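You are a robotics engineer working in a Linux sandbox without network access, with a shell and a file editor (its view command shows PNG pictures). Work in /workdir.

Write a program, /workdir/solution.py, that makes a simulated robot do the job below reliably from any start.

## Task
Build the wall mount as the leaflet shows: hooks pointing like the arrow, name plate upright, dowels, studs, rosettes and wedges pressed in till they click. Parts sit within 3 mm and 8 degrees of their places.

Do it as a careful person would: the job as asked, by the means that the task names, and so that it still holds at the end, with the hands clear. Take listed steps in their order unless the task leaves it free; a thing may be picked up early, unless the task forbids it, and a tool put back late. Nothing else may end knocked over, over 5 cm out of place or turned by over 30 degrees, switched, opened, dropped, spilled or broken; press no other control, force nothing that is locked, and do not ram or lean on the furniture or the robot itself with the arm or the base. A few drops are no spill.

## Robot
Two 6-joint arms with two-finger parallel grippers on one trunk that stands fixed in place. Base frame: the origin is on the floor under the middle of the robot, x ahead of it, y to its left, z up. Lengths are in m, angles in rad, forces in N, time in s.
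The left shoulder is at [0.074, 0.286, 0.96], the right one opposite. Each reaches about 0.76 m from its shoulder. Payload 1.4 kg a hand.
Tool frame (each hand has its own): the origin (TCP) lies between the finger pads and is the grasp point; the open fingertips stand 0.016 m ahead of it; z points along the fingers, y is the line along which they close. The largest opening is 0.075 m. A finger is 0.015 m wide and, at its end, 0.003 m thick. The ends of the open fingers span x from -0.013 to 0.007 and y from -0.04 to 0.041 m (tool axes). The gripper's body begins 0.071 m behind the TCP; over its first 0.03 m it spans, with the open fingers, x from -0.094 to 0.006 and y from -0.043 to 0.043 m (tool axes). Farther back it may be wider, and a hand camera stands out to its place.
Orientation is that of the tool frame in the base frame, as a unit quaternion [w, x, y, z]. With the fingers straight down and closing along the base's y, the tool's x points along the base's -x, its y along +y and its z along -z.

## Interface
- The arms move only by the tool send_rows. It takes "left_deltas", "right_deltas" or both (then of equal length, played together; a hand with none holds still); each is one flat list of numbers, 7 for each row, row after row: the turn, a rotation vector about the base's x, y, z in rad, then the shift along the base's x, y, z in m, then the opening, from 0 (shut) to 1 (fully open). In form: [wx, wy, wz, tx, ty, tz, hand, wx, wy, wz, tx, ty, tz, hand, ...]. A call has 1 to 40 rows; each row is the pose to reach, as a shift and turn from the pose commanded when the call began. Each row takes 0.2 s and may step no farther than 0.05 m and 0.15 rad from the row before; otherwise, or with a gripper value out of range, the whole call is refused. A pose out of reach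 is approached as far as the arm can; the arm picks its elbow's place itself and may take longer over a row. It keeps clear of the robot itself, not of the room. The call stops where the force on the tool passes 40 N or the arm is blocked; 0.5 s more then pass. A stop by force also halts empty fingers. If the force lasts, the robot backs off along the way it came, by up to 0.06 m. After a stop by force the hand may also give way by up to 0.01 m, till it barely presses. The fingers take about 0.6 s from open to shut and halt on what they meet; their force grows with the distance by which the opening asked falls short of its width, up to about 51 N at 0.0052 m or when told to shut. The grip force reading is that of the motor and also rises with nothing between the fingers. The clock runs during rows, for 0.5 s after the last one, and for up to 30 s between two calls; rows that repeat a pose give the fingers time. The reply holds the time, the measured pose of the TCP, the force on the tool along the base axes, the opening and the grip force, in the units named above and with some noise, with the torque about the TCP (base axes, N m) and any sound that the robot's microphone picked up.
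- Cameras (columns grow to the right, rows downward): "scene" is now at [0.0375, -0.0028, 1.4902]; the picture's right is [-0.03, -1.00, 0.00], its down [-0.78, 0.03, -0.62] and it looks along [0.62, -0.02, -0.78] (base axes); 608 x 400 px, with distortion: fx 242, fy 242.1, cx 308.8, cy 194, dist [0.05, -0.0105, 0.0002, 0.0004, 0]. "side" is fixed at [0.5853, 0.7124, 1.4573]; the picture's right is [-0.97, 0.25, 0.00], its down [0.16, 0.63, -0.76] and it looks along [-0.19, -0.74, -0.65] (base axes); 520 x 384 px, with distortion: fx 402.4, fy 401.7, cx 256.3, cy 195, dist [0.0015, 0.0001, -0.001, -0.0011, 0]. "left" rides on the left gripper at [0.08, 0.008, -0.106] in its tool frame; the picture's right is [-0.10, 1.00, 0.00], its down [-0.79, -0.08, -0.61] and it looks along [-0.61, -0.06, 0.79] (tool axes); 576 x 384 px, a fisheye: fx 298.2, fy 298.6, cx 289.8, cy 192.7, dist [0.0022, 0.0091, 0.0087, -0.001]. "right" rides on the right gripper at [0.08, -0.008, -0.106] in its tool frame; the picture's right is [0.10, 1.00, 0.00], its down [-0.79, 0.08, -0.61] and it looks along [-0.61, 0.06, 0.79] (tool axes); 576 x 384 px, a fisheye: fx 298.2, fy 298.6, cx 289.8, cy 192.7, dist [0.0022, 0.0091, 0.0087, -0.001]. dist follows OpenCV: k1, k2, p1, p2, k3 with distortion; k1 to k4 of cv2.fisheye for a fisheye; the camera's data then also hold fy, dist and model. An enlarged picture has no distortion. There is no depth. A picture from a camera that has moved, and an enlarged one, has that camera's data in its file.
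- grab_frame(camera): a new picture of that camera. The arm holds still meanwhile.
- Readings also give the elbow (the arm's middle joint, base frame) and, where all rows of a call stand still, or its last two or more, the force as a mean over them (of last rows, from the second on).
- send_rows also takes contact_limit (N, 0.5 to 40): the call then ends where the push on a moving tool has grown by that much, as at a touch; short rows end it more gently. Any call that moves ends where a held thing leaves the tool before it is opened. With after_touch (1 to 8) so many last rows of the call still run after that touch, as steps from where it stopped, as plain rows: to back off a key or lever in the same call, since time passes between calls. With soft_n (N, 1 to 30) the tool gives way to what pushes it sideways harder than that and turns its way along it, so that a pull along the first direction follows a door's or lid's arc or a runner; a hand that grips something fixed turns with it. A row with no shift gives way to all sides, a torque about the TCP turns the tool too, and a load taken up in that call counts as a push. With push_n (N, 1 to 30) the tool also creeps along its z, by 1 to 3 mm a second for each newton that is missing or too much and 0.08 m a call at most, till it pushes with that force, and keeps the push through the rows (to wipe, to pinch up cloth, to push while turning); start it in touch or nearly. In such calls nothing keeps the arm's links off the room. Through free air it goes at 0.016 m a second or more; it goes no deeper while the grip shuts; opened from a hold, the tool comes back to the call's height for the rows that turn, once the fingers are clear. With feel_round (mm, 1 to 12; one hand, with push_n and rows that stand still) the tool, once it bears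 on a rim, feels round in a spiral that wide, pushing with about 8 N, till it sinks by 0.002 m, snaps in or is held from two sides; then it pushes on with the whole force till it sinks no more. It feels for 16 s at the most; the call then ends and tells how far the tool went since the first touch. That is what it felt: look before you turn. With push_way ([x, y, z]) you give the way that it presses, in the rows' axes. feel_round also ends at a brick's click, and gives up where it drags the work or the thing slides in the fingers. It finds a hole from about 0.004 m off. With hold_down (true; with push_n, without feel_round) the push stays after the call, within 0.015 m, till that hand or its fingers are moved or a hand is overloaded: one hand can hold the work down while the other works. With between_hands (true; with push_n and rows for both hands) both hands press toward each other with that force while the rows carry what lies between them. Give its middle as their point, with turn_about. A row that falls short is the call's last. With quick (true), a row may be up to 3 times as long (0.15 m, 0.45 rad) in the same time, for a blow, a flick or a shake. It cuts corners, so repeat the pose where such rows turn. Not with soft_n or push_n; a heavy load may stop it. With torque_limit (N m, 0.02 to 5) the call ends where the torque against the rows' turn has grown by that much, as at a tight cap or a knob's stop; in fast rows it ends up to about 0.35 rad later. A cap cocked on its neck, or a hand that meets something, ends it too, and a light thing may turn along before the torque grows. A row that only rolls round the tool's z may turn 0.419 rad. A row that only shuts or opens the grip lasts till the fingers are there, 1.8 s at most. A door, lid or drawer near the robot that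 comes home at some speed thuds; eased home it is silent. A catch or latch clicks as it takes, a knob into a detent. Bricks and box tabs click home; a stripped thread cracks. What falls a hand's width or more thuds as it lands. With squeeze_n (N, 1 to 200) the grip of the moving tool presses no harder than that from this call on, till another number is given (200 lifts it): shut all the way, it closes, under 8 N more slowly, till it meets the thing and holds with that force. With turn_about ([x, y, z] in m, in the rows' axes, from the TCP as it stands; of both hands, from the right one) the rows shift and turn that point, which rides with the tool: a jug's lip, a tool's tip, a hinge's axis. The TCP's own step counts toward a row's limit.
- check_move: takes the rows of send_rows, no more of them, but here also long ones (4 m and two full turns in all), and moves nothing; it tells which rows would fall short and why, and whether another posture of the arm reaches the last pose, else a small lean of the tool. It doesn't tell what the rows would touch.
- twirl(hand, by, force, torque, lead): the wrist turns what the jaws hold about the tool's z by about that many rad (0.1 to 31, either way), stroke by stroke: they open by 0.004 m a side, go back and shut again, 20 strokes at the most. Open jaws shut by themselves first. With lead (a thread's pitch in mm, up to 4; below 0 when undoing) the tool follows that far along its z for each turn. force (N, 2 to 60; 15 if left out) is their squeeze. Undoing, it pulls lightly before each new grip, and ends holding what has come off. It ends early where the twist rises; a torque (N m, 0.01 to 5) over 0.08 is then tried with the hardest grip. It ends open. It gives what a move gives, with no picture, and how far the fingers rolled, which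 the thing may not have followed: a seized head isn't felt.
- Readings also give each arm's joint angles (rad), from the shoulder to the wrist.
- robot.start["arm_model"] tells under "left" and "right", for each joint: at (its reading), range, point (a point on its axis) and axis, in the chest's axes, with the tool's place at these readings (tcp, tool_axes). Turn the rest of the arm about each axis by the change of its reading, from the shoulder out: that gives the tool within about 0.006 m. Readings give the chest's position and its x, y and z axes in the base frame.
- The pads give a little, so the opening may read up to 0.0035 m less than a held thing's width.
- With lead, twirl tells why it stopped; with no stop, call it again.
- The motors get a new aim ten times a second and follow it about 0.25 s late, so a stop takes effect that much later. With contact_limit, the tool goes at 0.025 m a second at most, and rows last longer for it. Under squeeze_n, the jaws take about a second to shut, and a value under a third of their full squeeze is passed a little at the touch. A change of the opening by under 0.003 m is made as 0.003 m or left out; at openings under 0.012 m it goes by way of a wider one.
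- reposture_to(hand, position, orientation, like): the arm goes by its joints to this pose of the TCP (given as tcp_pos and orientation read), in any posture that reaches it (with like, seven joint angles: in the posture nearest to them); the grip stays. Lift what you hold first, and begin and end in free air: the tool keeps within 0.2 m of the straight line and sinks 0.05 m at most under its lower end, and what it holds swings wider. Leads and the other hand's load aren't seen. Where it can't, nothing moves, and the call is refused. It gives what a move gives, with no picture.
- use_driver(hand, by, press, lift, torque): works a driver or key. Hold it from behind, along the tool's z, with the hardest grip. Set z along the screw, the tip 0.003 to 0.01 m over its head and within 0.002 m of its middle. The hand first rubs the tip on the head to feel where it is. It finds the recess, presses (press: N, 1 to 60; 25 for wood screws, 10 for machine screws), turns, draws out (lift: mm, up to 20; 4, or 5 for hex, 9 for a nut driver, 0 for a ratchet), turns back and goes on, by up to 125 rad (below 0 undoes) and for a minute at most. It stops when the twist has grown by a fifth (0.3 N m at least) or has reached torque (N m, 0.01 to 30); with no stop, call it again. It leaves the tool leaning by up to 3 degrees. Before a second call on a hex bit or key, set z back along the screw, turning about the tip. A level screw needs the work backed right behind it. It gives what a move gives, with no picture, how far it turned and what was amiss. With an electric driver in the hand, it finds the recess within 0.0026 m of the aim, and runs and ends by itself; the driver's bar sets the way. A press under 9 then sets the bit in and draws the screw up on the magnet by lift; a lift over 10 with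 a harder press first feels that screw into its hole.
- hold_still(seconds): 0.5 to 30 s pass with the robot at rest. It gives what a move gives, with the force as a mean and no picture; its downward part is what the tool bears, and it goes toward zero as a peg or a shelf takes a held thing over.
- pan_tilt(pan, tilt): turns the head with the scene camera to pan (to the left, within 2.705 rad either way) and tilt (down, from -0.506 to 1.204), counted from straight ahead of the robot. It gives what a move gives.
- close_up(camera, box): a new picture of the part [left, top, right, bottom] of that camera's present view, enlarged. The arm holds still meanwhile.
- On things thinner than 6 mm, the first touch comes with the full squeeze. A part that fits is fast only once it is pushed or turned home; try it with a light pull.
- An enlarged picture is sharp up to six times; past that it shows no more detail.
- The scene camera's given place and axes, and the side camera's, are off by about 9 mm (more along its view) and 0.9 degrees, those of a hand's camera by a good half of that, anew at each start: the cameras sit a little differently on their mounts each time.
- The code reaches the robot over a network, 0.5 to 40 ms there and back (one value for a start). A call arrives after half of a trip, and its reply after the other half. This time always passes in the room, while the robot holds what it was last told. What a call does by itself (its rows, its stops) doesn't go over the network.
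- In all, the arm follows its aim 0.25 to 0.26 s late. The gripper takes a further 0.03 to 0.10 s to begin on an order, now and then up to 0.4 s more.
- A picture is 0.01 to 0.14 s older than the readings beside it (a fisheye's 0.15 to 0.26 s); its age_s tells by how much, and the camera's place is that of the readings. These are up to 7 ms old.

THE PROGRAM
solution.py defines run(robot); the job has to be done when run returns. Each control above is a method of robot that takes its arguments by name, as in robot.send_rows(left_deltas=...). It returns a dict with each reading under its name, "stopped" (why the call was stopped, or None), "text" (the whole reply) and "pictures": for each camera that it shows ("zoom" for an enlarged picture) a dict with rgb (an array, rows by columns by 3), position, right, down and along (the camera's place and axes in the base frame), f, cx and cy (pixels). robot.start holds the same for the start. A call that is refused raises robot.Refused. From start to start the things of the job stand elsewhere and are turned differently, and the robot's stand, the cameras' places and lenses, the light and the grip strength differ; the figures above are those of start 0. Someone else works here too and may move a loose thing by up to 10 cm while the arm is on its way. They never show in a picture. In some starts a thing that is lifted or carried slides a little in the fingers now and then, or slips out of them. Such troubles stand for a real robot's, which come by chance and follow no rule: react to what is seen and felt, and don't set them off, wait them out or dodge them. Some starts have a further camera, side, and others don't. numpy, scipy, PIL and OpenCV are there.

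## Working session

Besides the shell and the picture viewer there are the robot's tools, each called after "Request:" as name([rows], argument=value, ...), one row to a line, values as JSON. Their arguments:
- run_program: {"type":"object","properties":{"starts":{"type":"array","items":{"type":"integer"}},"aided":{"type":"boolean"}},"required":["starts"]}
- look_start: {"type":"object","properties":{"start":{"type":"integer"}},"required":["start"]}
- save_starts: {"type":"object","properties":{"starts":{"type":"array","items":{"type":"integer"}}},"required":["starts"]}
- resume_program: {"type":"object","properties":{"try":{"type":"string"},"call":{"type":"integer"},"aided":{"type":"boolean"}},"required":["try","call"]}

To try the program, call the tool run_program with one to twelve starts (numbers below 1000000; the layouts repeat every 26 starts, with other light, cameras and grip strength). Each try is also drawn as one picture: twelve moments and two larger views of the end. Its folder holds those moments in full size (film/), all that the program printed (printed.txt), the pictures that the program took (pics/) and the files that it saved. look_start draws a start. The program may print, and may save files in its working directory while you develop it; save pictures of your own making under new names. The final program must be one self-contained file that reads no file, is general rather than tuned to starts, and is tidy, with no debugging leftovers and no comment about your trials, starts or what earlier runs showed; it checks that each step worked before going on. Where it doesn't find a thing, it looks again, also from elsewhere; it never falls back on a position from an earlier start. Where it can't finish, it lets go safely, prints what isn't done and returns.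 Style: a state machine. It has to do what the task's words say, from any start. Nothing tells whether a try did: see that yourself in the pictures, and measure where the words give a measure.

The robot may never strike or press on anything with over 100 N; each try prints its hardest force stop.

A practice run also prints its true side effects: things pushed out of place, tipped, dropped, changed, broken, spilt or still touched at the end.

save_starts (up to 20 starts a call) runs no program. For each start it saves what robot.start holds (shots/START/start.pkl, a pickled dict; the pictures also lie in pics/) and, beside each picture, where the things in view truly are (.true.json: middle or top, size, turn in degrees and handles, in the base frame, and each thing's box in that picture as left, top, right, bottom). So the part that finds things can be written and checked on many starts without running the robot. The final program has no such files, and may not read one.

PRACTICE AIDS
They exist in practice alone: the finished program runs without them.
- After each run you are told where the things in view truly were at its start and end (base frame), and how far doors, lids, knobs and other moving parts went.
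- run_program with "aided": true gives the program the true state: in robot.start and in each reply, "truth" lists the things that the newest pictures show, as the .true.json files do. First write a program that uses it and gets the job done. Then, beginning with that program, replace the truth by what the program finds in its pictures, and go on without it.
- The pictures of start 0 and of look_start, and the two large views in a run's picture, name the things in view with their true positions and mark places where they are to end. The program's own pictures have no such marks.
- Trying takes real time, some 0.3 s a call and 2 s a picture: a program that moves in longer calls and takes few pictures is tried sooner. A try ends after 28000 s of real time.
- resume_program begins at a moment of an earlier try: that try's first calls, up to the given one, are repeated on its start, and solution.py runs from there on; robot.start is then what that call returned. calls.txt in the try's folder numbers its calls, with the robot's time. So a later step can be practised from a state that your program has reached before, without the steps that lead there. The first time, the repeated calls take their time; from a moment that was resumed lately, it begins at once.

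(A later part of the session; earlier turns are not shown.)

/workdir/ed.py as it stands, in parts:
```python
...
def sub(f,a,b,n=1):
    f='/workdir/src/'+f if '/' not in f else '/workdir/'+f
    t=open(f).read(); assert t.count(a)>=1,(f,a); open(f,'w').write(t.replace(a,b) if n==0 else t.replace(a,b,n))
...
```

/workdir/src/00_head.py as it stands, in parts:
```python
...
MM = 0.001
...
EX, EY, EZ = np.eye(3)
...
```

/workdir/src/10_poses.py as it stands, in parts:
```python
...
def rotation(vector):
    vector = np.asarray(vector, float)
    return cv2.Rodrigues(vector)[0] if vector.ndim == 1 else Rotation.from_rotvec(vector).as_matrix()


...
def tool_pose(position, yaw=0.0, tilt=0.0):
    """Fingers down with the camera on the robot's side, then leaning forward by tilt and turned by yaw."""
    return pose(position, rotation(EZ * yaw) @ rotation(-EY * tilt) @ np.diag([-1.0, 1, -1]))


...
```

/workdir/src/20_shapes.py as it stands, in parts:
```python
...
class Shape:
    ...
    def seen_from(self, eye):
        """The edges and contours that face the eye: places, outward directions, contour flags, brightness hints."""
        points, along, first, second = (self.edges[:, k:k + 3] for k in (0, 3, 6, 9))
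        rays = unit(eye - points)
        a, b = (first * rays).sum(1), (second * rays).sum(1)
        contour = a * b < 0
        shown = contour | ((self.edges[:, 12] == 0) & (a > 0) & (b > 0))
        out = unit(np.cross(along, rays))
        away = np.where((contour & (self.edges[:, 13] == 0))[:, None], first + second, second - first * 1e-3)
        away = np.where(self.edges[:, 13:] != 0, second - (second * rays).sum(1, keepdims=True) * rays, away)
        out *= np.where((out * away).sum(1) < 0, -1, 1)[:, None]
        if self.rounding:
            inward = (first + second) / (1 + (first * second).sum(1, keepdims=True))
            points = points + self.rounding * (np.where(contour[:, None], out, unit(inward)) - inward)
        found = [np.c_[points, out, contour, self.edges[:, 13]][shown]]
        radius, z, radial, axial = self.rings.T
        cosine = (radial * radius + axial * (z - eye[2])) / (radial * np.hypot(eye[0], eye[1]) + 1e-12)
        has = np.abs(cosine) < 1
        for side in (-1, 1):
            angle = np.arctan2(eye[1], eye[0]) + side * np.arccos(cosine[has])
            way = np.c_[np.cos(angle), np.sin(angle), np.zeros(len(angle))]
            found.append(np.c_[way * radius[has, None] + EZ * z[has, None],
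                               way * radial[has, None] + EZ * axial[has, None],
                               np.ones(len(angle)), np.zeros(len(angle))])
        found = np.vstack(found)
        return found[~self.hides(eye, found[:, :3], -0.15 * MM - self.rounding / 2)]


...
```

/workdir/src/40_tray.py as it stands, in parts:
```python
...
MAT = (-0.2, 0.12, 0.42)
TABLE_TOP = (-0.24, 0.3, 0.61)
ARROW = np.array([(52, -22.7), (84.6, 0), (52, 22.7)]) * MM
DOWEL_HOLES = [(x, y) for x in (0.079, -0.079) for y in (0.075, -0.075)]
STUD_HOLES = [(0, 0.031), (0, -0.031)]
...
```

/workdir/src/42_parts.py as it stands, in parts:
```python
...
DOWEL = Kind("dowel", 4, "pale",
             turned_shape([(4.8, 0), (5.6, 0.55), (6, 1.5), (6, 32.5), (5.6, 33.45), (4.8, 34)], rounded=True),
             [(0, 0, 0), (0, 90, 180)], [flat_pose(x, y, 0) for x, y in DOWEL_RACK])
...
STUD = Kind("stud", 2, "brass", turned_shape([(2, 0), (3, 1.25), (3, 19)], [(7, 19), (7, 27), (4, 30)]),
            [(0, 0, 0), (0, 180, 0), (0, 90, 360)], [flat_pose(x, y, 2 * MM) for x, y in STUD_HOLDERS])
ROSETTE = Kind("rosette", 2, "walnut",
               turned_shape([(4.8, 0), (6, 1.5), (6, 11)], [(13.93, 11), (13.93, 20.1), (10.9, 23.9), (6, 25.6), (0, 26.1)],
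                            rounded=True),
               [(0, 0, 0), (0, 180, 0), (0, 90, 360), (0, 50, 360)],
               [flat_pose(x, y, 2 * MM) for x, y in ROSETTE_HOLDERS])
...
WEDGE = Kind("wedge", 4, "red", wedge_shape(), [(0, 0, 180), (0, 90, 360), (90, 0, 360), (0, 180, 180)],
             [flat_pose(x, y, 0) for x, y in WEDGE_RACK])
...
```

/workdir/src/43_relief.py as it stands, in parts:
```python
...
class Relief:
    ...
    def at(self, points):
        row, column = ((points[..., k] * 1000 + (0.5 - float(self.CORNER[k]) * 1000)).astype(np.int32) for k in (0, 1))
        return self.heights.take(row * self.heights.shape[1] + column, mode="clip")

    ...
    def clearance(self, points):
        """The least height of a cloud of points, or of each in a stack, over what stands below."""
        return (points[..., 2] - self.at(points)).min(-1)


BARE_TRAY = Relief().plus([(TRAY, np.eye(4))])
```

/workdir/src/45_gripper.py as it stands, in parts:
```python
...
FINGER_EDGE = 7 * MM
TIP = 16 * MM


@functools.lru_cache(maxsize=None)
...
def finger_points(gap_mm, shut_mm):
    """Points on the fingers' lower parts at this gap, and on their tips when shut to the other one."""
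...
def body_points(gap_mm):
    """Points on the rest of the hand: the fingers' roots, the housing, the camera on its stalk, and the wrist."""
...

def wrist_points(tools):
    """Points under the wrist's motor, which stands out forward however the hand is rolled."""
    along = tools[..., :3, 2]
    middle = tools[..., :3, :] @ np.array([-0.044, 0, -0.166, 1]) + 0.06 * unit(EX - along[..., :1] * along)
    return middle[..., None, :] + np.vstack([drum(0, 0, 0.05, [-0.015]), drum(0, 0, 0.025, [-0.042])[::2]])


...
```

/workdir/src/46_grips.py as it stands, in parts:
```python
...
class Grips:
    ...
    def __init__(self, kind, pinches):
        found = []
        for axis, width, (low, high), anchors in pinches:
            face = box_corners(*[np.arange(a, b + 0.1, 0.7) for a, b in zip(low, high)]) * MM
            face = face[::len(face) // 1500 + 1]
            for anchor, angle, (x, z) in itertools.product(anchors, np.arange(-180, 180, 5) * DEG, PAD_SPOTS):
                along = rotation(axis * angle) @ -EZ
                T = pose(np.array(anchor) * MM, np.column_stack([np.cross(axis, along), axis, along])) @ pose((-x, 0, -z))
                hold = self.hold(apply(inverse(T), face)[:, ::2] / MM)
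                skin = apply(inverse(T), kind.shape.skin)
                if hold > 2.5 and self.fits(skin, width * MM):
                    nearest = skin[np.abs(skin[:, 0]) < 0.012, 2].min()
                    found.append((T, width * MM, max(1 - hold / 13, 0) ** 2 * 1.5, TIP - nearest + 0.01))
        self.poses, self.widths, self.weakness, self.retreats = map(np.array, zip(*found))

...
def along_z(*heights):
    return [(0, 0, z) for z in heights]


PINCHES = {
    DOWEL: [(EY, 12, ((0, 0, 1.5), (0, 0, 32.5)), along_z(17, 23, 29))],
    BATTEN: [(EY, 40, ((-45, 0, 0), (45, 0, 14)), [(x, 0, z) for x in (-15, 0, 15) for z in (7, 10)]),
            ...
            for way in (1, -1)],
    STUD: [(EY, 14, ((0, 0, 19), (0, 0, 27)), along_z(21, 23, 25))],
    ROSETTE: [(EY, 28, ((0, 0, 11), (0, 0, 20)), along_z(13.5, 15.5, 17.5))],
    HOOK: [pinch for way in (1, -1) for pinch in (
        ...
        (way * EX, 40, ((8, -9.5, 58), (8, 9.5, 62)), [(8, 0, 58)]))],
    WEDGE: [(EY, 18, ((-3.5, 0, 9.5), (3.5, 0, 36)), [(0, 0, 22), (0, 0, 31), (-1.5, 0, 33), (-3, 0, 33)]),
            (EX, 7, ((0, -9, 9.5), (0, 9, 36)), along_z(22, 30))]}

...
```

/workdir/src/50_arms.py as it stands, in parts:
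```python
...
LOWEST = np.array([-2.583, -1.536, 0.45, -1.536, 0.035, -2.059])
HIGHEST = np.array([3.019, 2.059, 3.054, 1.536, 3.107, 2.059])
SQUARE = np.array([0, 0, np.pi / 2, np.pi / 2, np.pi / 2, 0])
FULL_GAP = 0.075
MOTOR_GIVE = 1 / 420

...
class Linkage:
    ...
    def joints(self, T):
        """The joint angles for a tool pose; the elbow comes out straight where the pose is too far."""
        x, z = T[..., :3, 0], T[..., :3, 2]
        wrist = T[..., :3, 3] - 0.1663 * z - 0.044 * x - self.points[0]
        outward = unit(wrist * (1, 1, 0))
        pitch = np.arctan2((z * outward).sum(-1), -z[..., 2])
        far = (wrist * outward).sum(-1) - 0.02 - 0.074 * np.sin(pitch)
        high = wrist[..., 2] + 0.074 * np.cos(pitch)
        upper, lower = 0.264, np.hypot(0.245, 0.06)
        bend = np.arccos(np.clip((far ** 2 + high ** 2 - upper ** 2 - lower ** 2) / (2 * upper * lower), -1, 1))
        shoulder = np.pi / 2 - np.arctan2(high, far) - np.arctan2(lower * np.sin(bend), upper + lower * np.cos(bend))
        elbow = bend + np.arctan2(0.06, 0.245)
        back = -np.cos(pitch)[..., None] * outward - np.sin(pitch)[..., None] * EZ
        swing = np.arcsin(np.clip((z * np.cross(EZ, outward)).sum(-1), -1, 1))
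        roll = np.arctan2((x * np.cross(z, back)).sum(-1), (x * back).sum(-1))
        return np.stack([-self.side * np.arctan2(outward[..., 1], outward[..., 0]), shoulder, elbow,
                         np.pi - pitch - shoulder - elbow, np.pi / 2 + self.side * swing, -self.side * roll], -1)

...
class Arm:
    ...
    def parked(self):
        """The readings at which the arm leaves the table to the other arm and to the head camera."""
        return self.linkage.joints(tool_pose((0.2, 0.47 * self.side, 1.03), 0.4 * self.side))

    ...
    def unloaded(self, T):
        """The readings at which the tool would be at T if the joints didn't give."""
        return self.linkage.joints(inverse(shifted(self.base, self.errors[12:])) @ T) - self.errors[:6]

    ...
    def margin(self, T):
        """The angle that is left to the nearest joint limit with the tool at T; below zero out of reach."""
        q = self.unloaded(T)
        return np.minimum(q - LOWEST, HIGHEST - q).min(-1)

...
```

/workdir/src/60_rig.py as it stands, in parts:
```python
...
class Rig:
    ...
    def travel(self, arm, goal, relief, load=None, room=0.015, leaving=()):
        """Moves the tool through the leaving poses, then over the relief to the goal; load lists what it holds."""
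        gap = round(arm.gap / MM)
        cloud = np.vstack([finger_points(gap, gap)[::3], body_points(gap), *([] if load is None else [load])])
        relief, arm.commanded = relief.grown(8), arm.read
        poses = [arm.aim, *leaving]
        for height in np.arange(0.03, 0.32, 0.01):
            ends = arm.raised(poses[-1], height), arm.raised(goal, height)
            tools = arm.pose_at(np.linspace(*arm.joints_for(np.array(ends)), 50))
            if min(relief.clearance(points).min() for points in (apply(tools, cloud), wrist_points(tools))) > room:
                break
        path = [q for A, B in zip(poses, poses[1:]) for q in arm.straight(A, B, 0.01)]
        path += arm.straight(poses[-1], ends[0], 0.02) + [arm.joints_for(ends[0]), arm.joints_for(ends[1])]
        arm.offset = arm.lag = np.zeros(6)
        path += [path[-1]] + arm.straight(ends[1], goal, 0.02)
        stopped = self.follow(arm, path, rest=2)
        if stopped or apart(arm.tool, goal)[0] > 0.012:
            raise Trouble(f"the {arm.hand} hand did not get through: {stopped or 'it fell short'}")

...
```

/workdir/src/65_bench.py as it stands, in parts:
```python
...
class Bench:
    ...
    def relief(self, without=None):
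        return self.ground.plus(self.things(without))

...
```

View /workdir/v/a.png

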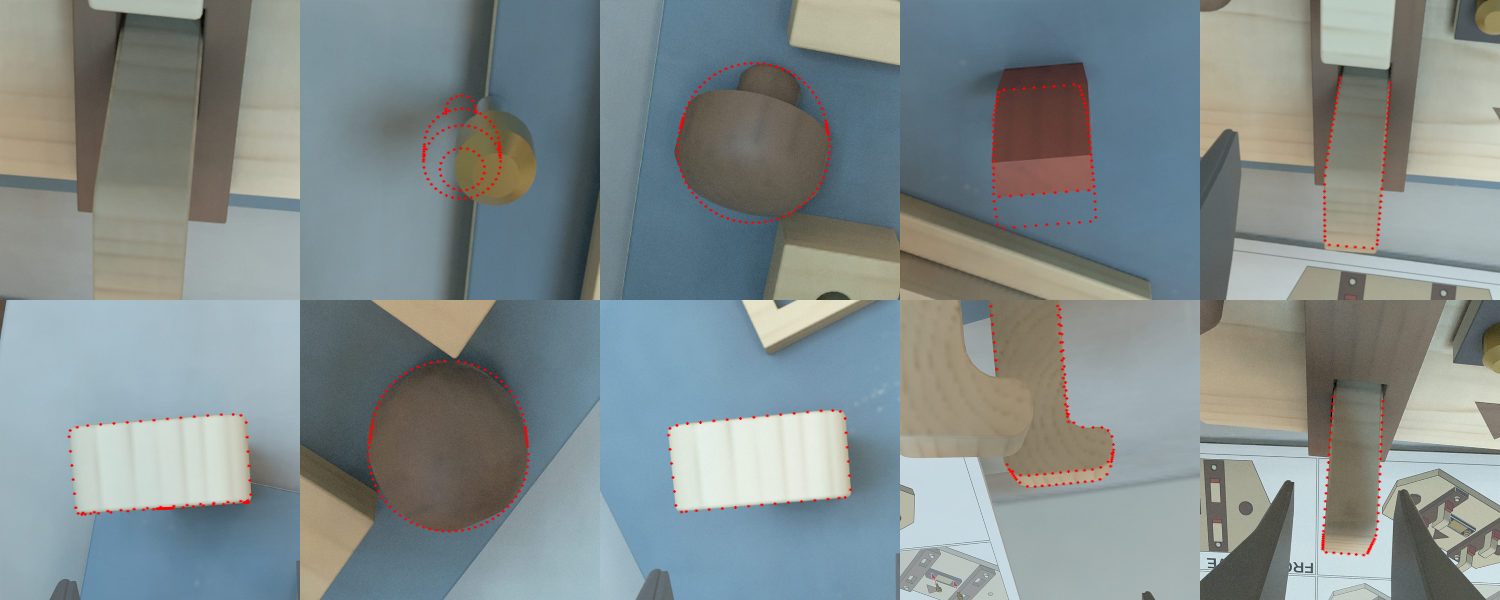

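```bash
cd /workdir && cp -r src /workdir/exp/src_ctx4 && cat > /tmp/e.py <<'E'
import sys; sys.path.insert(0,'/workdir'); from ed import *
sub('20_shapes.py','''        shown = contour | ((self.edges[:, 12] == 0) & (a > 0) & (b > 0))
''','''        shown = contour | ((self.edges[:, 12] == 0) & (a > 0) & (b > 0))
        shown &= np.abs((along * rays).sum(1)) < 0.95
''')
# --- relief, gripper, arms
sub('43_relief.py','''        return (points[..., 2] - self.at(points)).min(-1)
''','''        return (points[..., 2] - self.at(points)).min(-1)

    def openness(self, eyes, points):
        """For each eye, the share that it sees of those points which lie above the relief."""
        points = points[points[:, 2] > self.at(points) + MM].astype(np.float32)
        rays = eyes[:, None].astype(np.float32) - points
        clear = np.ones(rays.shape[:2], bool)
        for share in np.geomspace(0.02, 0.9, 20).tolist():
            clear &= points[:, 2] + share * rays[..., 2] > self.at(points + share * rays)
        return clear.sum(1) / max(len(points), 1)
''')
sub('45_gripper.py','''TIP = 16 * MM
''','''TIP = 16 * MM
CAMERA = np.array([0.08, 0, -0.106, 1])
''')
sub('45_gripper.py','''def wrist_points(tools):''','''def hand_points(gap):
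    return np.vstack([finger_points(round(gap / MM), round(gap / MM))[::3], body_points(round(gap / MM))])


def wrist_points(tools):''')
sub('40_tray.py','''TABLE_TOP = (-0.24, 0.3, 0.61)
''','''TABLE_TOP = (-0.24, 0.3, 0.61)
WALL = -0.635
''')
sub('50_arms.py','tool_pose((0.2, 0.47 * self.side, 1.03), 0.4 * self.side)','tool_pose((0.2, 0.4 * self.side, 1.1), 0.3 * self.side)')
sub('50_arms.py','''        """The angle that is left to the nearest joint limit with the tool at T; below zero out of reach."""
        q = self.unloaded(T)
        return np.minimum(q - LOWEST, HIGHEST - q).min(-1)''','''        """The angle that is left to the nearest joint limit or to the wall with the tool at T; below zero out of reach."""
        q = self.unloaded(T)
        return np.minimum(np.minimum(q - LOWEST, HIGHEST - q).min(-1), (T[..., 1, :] @ WRIST - WALL - 0.09) * 4)''')
sub('50_arms.py','''FULL_GAP = 0.075
''','''WRIST = np.array([-0.044, 0, -0.1663, 1])
FULL_GAP = 0.075
''')
sub('50_arms.py','''        x, z = T[..., :3, 0], T[..., :3, 2]
        wrist = T[..., :3, 3] - 0.1663 * z - 0.044 * x - self.points[0]''','''        x, z = T[..., :3, 0], T[..., :3, 2]
        wrist = T[..., :3, :] @ WRIST - self.points[0]''')
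sub('50_arms.py','''WRIST = np.array([-0.044, 0, -0.1663, 1])
''','')
sub('45_gripper.py','''CAMERA = np.array([0.08, 0, -0.106, 1])
''','''CAMERA = np.array([0.08, 0, -0.106, 1])
WRIST = np.array([-0.044, 0, -0.1663, 1])
''')
sub('45_gripper.py','tools[..., :3, :] @ np.array([-0.044, 0, -0.166, 1])','tools[..., :3, :] @ WRIST')
sub('60_rig.py','''        gap = round(arm.gap / MM)
        cloud = np.vstack([finger_points(gap, gap)[::3], body_points(gap), *([] if load is None else [load])])
''','''        cloud = np.vstack([hand_points(arm.gap), *([] if load is None else [load])])
''')
# --- more pinches
sub('46_grips.py','''    DOWEL: [(EY, 12, ((0, 0, 1.5), (0, 0, 32.5)), along_z(17, 23, 29))],''','''    DOWEL: [(EY, 12, ((0, 0, 1.5), (0, 0, 32.5)), along_z(17, 23, 29)), (EZ, 34, ((-3, -3, 17), (3, 3, 17)), along_z(17))],''')
sub('46_grips.py','''                along = rotation(axis * angle) @ -EZ
''','''                along = rotation(axis * angle) @ -(EX if axis[2] else EZ)
''')
sub('46_grips.py','''    STUD: [(EY, 14, ((0, 0, 19), (0, 0, 27)), along_z(21, 23, 25))],
    ROSETTE: [(EY, 28, ((0, 0, 11), (0, 0, 20)), along_z(13.5, 15.5, 17.5))],''','''    STUD: [(EY, 14, ((0, 0, 19), (0, 0, 27)), along_z(21, 23, 25)), (EZ, 30, ((-2, -2, 15), (2, 2, 15)), along_z(15))],
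    ROSETTE: [(EY, 28, ((0, 0, 11), (0, 0, 20)), along_z(13.5, 15.5, 17.5)),
              (EZ, 26, ((-2, -2, 13), (2, 2, 13)), along_z(13))],''')
sub('46_grips.py','''    WEDGE: [(EY, 18, ((-3.5, 0, 9.5), (3.5, 0, 36)), [(0, 0, 22), (0, 0, 31), (-1.5, 0, 33), (-3, 0, 33)]),
            (EX, 7, ((0, -9, 9.5), (0, 9, 36)), along_z(22, 30))]}''','''    WEDGE: [(EY, 18, ((-3.5, 0, 11), (3.5, 0, 36)), [(0, 0, 22), (0, 0, 31), (-1.5, 0, 33), (-3, 0, 33)]),
            (EX, 7, ((0, -9, 11), (0, 9, 36)), along_z(22, 30)), (EZ, 36, ((-2, -8, 18), (2, 8, 18)), along_z(18))]}''')
E
python3 /tmp/e.py; cat exp/plan.py; cat exp/planall.sh; cat exp/det.py; cat exp/all.sh; cat exp/smoke.py; cat ed.py
```

```text
from lib import *
import os
M=mosaics();K={k.name:k for k in KINDS}
if not os.environ.get('V'): log.__globals__['LOG'][0]=open('/dev/null','w')
t0=time.time();print({k.name:len(grips_of(k).poses) for k in KINDS},len(finger_points(20,12)),len(body_points(20)),len(GRIPPER_CORNERS),time.time()-t0)
def desc(T): 
    z=T[:3,2];return '%+.0f/%.0f'%(np.arccos(-z[2])/DEG*np.sign(-T[2,0]+1e-9),np.arctan2(-T[0,1],T[1,1])/DEG)
for s in map(int,sys.argv[1:]):
    t0=time.time();parts=[Part(K[n],T) for n,T in pickle.load(open(f'v/det{s}.pkl','rb'))];arms=[Arm(h) for h in HANDS]
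    for a in arms: a.base=inverse(flat_pose(*M[s]['c']))
    fixed=BARE_TRAY.plus([(LEAFLET,find_leaflet(M[s]['wide']))]);fixed.fill(apply(a.base,box_corners((-.2,.172),(-.44,.44),[0])),.125);fixed.fill(box_corners((-1,1),(-1,-.66),[0]),1)
    out=[]
    for stage in STAGES:
        for it in range(20):
            places=[p for p in stage if not any(q.place is p for q in parts)]
            if not places: break
            loose=[p for p in parts if p.kind is stage[0].kind and p.place is None];best=None
            for most in(1,4):
                P=[]
                for p in loose:
                    r=plan_transfer(p,places,arms,Surroundings(fixed.plus(shapes_of([q for q in parts if q is not p]))),most)
                    if r: P.append(r)
                    if r and r.cost<(2.1 if most==1 else 3.6): break
                best=min(P,key=lambda r:r.cost,default=None)
                if best and best.cost<3.6: break
            if best is None:
                for p in loose:
                    st=Stop(p.kind,grips_of(p.kind),p.pose,arms);a=np.isfinite(st.costs).sum(1);d0=[desc(T) for T in st.tools[::len(st.tools)//8+1]];st.check(Surroundings(fixed.plus(shapes_of([q for q in parts if q is not p]))))
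                    print('  ',p.kind.name,(p.middle/MM).round(),p.pose[:3,2].round(2),round(yaw_of(p.pose)/DEG),a,np.isfinite(st.costs).sum(1),d0,[desc(T) for T in st.tools[::len(st.tools)//8+1]])
                out.append('%s:FAIL'%stage[0].kind.name);loose[0].pose=places[0].pose;loose[0].place=places[0];continue
            pl=best.target.place
            out.append('%s%s%s %.1f %s>%s%s'%(best.part.kind.name[0],best.arm.hand[0].upper(),'' if pl else '*',best.cost,desc(best.source.tool),desc(best.target.tool),''.join('!' if q.play<3*MM else '' for q in(best.source,best.target))+('^%.0f'%((best.target.pose[2,3]-pl.pose[2,3])/MM) if pl and pl.kind in(WEDGE,ROSETTE) else '')))
            best.part.pose=pl.pose if pl else best.target.pose;best.part.place=pl
            if pl and pl.clicks and best.target.pose[2,3]>pl.pose[2,3]+1e-4:
                r=plan_press(best.part,arms,Surroundings(fixed.plus(shapes_of([q for q in parts if q is not best.part]))))
                out[-1]+=' press '+(r[0].hand[0]+desc(r[2])+str(r[2][:3,2].round(2)) if r else 'NONE')
    print(s,M[s]['c'][:2].round(2),'%.0fs'%(time.time()-t0),len(out),' | '.join(out),flush=True)
cd /workdir; (./py exp/plan.py 0 1 2 3 4 5 6 7 8 9 > /tmp/a.txt & ./py exp/plan.py 10 11 12 13 14 15 16 17 18 19 > /tmp/b.txt; wait); python3 - <<'F'
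import re
for l in open('/tmp/a.txt').read().split('\n')+open('/tmp/b.txt').read().split('\n'):
    if not l or l[0]=='{': continue
    m=re.match(r'(.*?s \d+) (.*)',l)
    if l[0]==' ': print(l);continue
    it=m[2].split(' | ')
    print(m[1],' | '.join(x for x in it if x[0]!='w' and('FAIL' in x or float(x.split()[1])>(4.0 if '*' in x else 2.9) or '!' in x)))
F
from lib import *
import os
M=mosaics();ims=[];out={}
if not os.environ.get('V'): log.__globals__['LOG'][0]=open('/dev/null','w')
for s in map(int,sys.argv[1:]) if sys.argv[1:] else M:
    v=M[s]['m'];t0=time.time();Lf=find_leaflet(M[s]['wide']);f=Finder(v,[],[(LEAFLET,Lf)]);t1=time.time()
    for k in (BATTEN,HOOK,PLATE,WEDGE,ROSETTE,STUD,DOWEL): f.find(k,k.count)
    msg=[]
    for n,c,yaw,tilt,t in M[s]['truth']:
        P=[p for p in f.parts if p.kind.name==n];p=min(P,key=lambda p:np.linalg.norm(p.middle-c),default=None)
        if p is None: msg.append(f'{n} none');continue
        e=(p.middle-c)*1000;tl=np.arccos(np.clip(p.pose[2,2],-1,1))/DEG;et=min(abs(tl-tilt),abs(180-tl-tilt) if n=='dowel' else 99)
        if n in('plate','hook') and tilt<45 and abs(wrapped(yaw_of(p.pose)-(yaw+90)*DEG))>4*DEG: msg.append(f'{n} yaw {wrapped(yaw_of(p.pose)-(yaw+90)*DEG)/DEG:.0f}')
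        if np.linalg.norm(e)>2.5 or et>4: msg.append(f'{n} e={e.round(0)} tilt {tl:.0f}/{tilt} m{p.merit:.2f}')
    if os.environ.get('X'):
        n=len(f.parts)
        for k in KINDS: f.find(k,1,.3);msg+=['X %s %.2f'%(p.kind.name,p.merit) for p in f.parts[n:]];f.parts=f.parts[:n]
    print(s,len(f.parts),'%.1f+%.1fs'%(t1-t0,time.time()-t1),' '.join('%s%.2f'%(k.name[0],min([p.merit for p in f.parts if p.kind is k],default=0)) for k in KINDS),msg,flush=True)
    out[s]=[(p.kind.name,p.pose) for p in f.parts]
    im=overlay(v,[(p.kind.shape,p.pose) for p in f.parts]+[(LEAFLET,Lf)],1,[(TRAY,np.eye(4))]);cv2.imwrite(f'/tmp/det{s}.png',im[:,:,::-1])
    pickle.dump(out[s],open(f'/workdir/v/det{s}.pkl','wb'))
cd /workdir; (./py exp/det.py 0 1 2 3 4 5 6 7 8 9 > /tmp/a.txt & ./py exp/det.py 10 11 12 13 14 15 16 17 18 19 > /tmp/b.txt; wait); cat /tmp/a.txt /tmp/b.txt | cut -c1-330
# replays the first calls of an earlier run, to catch plain mistakes
from lib import *
import lib,os
RUN=sys.argv[1];files=list(picfiles(RUN).values());S=pickle.load(open(glob.glob('/workdir/shots/*/start.pkl')[0],'rb'))
class R:
    Refused=type('Refused',(Exception,),{});start=S;n=0
    def __init__(s): s.T={h:pose(S[h+'_tcp_pos'],Rotation.from_quat(np.roll(S[h+'_orientation'],-1)).as_matrix()) for h in HANDS};s.g={h:.075 for h in HANDS}
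    def reply(s):
        d=dict(text='',stopped=None,clock=0)
        for h in HANDS: d.update({h+'_tcp_pos':s.T[h][:3,3],h+'_orientation':np.roll(Rotation.from_matrix(s.T[h][:3,:3]).as_quat(),1),h+'_finger_gap':s.g[h],h+'_wrist_force':[0,0,0],h+'_grip_force':0})
        return d
    def send_rows(s,**k):
        for h in HANDS:
            if h+'_deltas' in k: r=k[h+'_deltas'][-7:];s.T[h]=nudged(s.T[h],np.r_[r[3:6],r[:3]]);s.g[h]=max(r[6]*.075,.0105)
        return s.reply()
    def pan_tilt(s,**k): return s.reply()
    def pic(s,name):
        p=loadpic(files[s.n]);s.n+=1
        if s.n>int(sys.argv[2]): raise SystemExit
        return dict(text='',pictures={name:p})
    def grab_frame(s,camera): return s.pic(camera)
    def close_up(s,camera,box): return s.pic('zoom')
run(R())
import re
def sub(f,a,b,n=1):
    f='/workdir/src/'+f if '/' not in f else '/workdir/'+f
    t=open(f).read(); assert t.count(a)>=1,(f,a); open(f,'w').write(t.replace(a,b) if n==0 else t.replace(a,b,n))
def fn(f,name,new):
    """Replaces the def (or class) of that name."""
    f='/workdir/src/'+f;L=open(f).read().split('\n')
    i=[k for k,l in enumerate(L) if re.match(r'\s*(def|class) %s\b'%name,l)];assert len(i)==1,(f,name,i);i=i[0]
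    ind=len(L[i])-len(L[i].lstrip());j=i+1
    while j<len(L) and (not L[j].strip() or len(L[j])-len(L[j].lstrip())>ind): j+=1
    while not L[j-1].strip(): j-=1
    new=new.strip('\n').split('\n') if new.strip() else []
    if not new:
        while j<len(L) and not L[j].strip(): j+=1
    open(f,'w').write('\n'.join(L[:i]+new+L[j:]))
```

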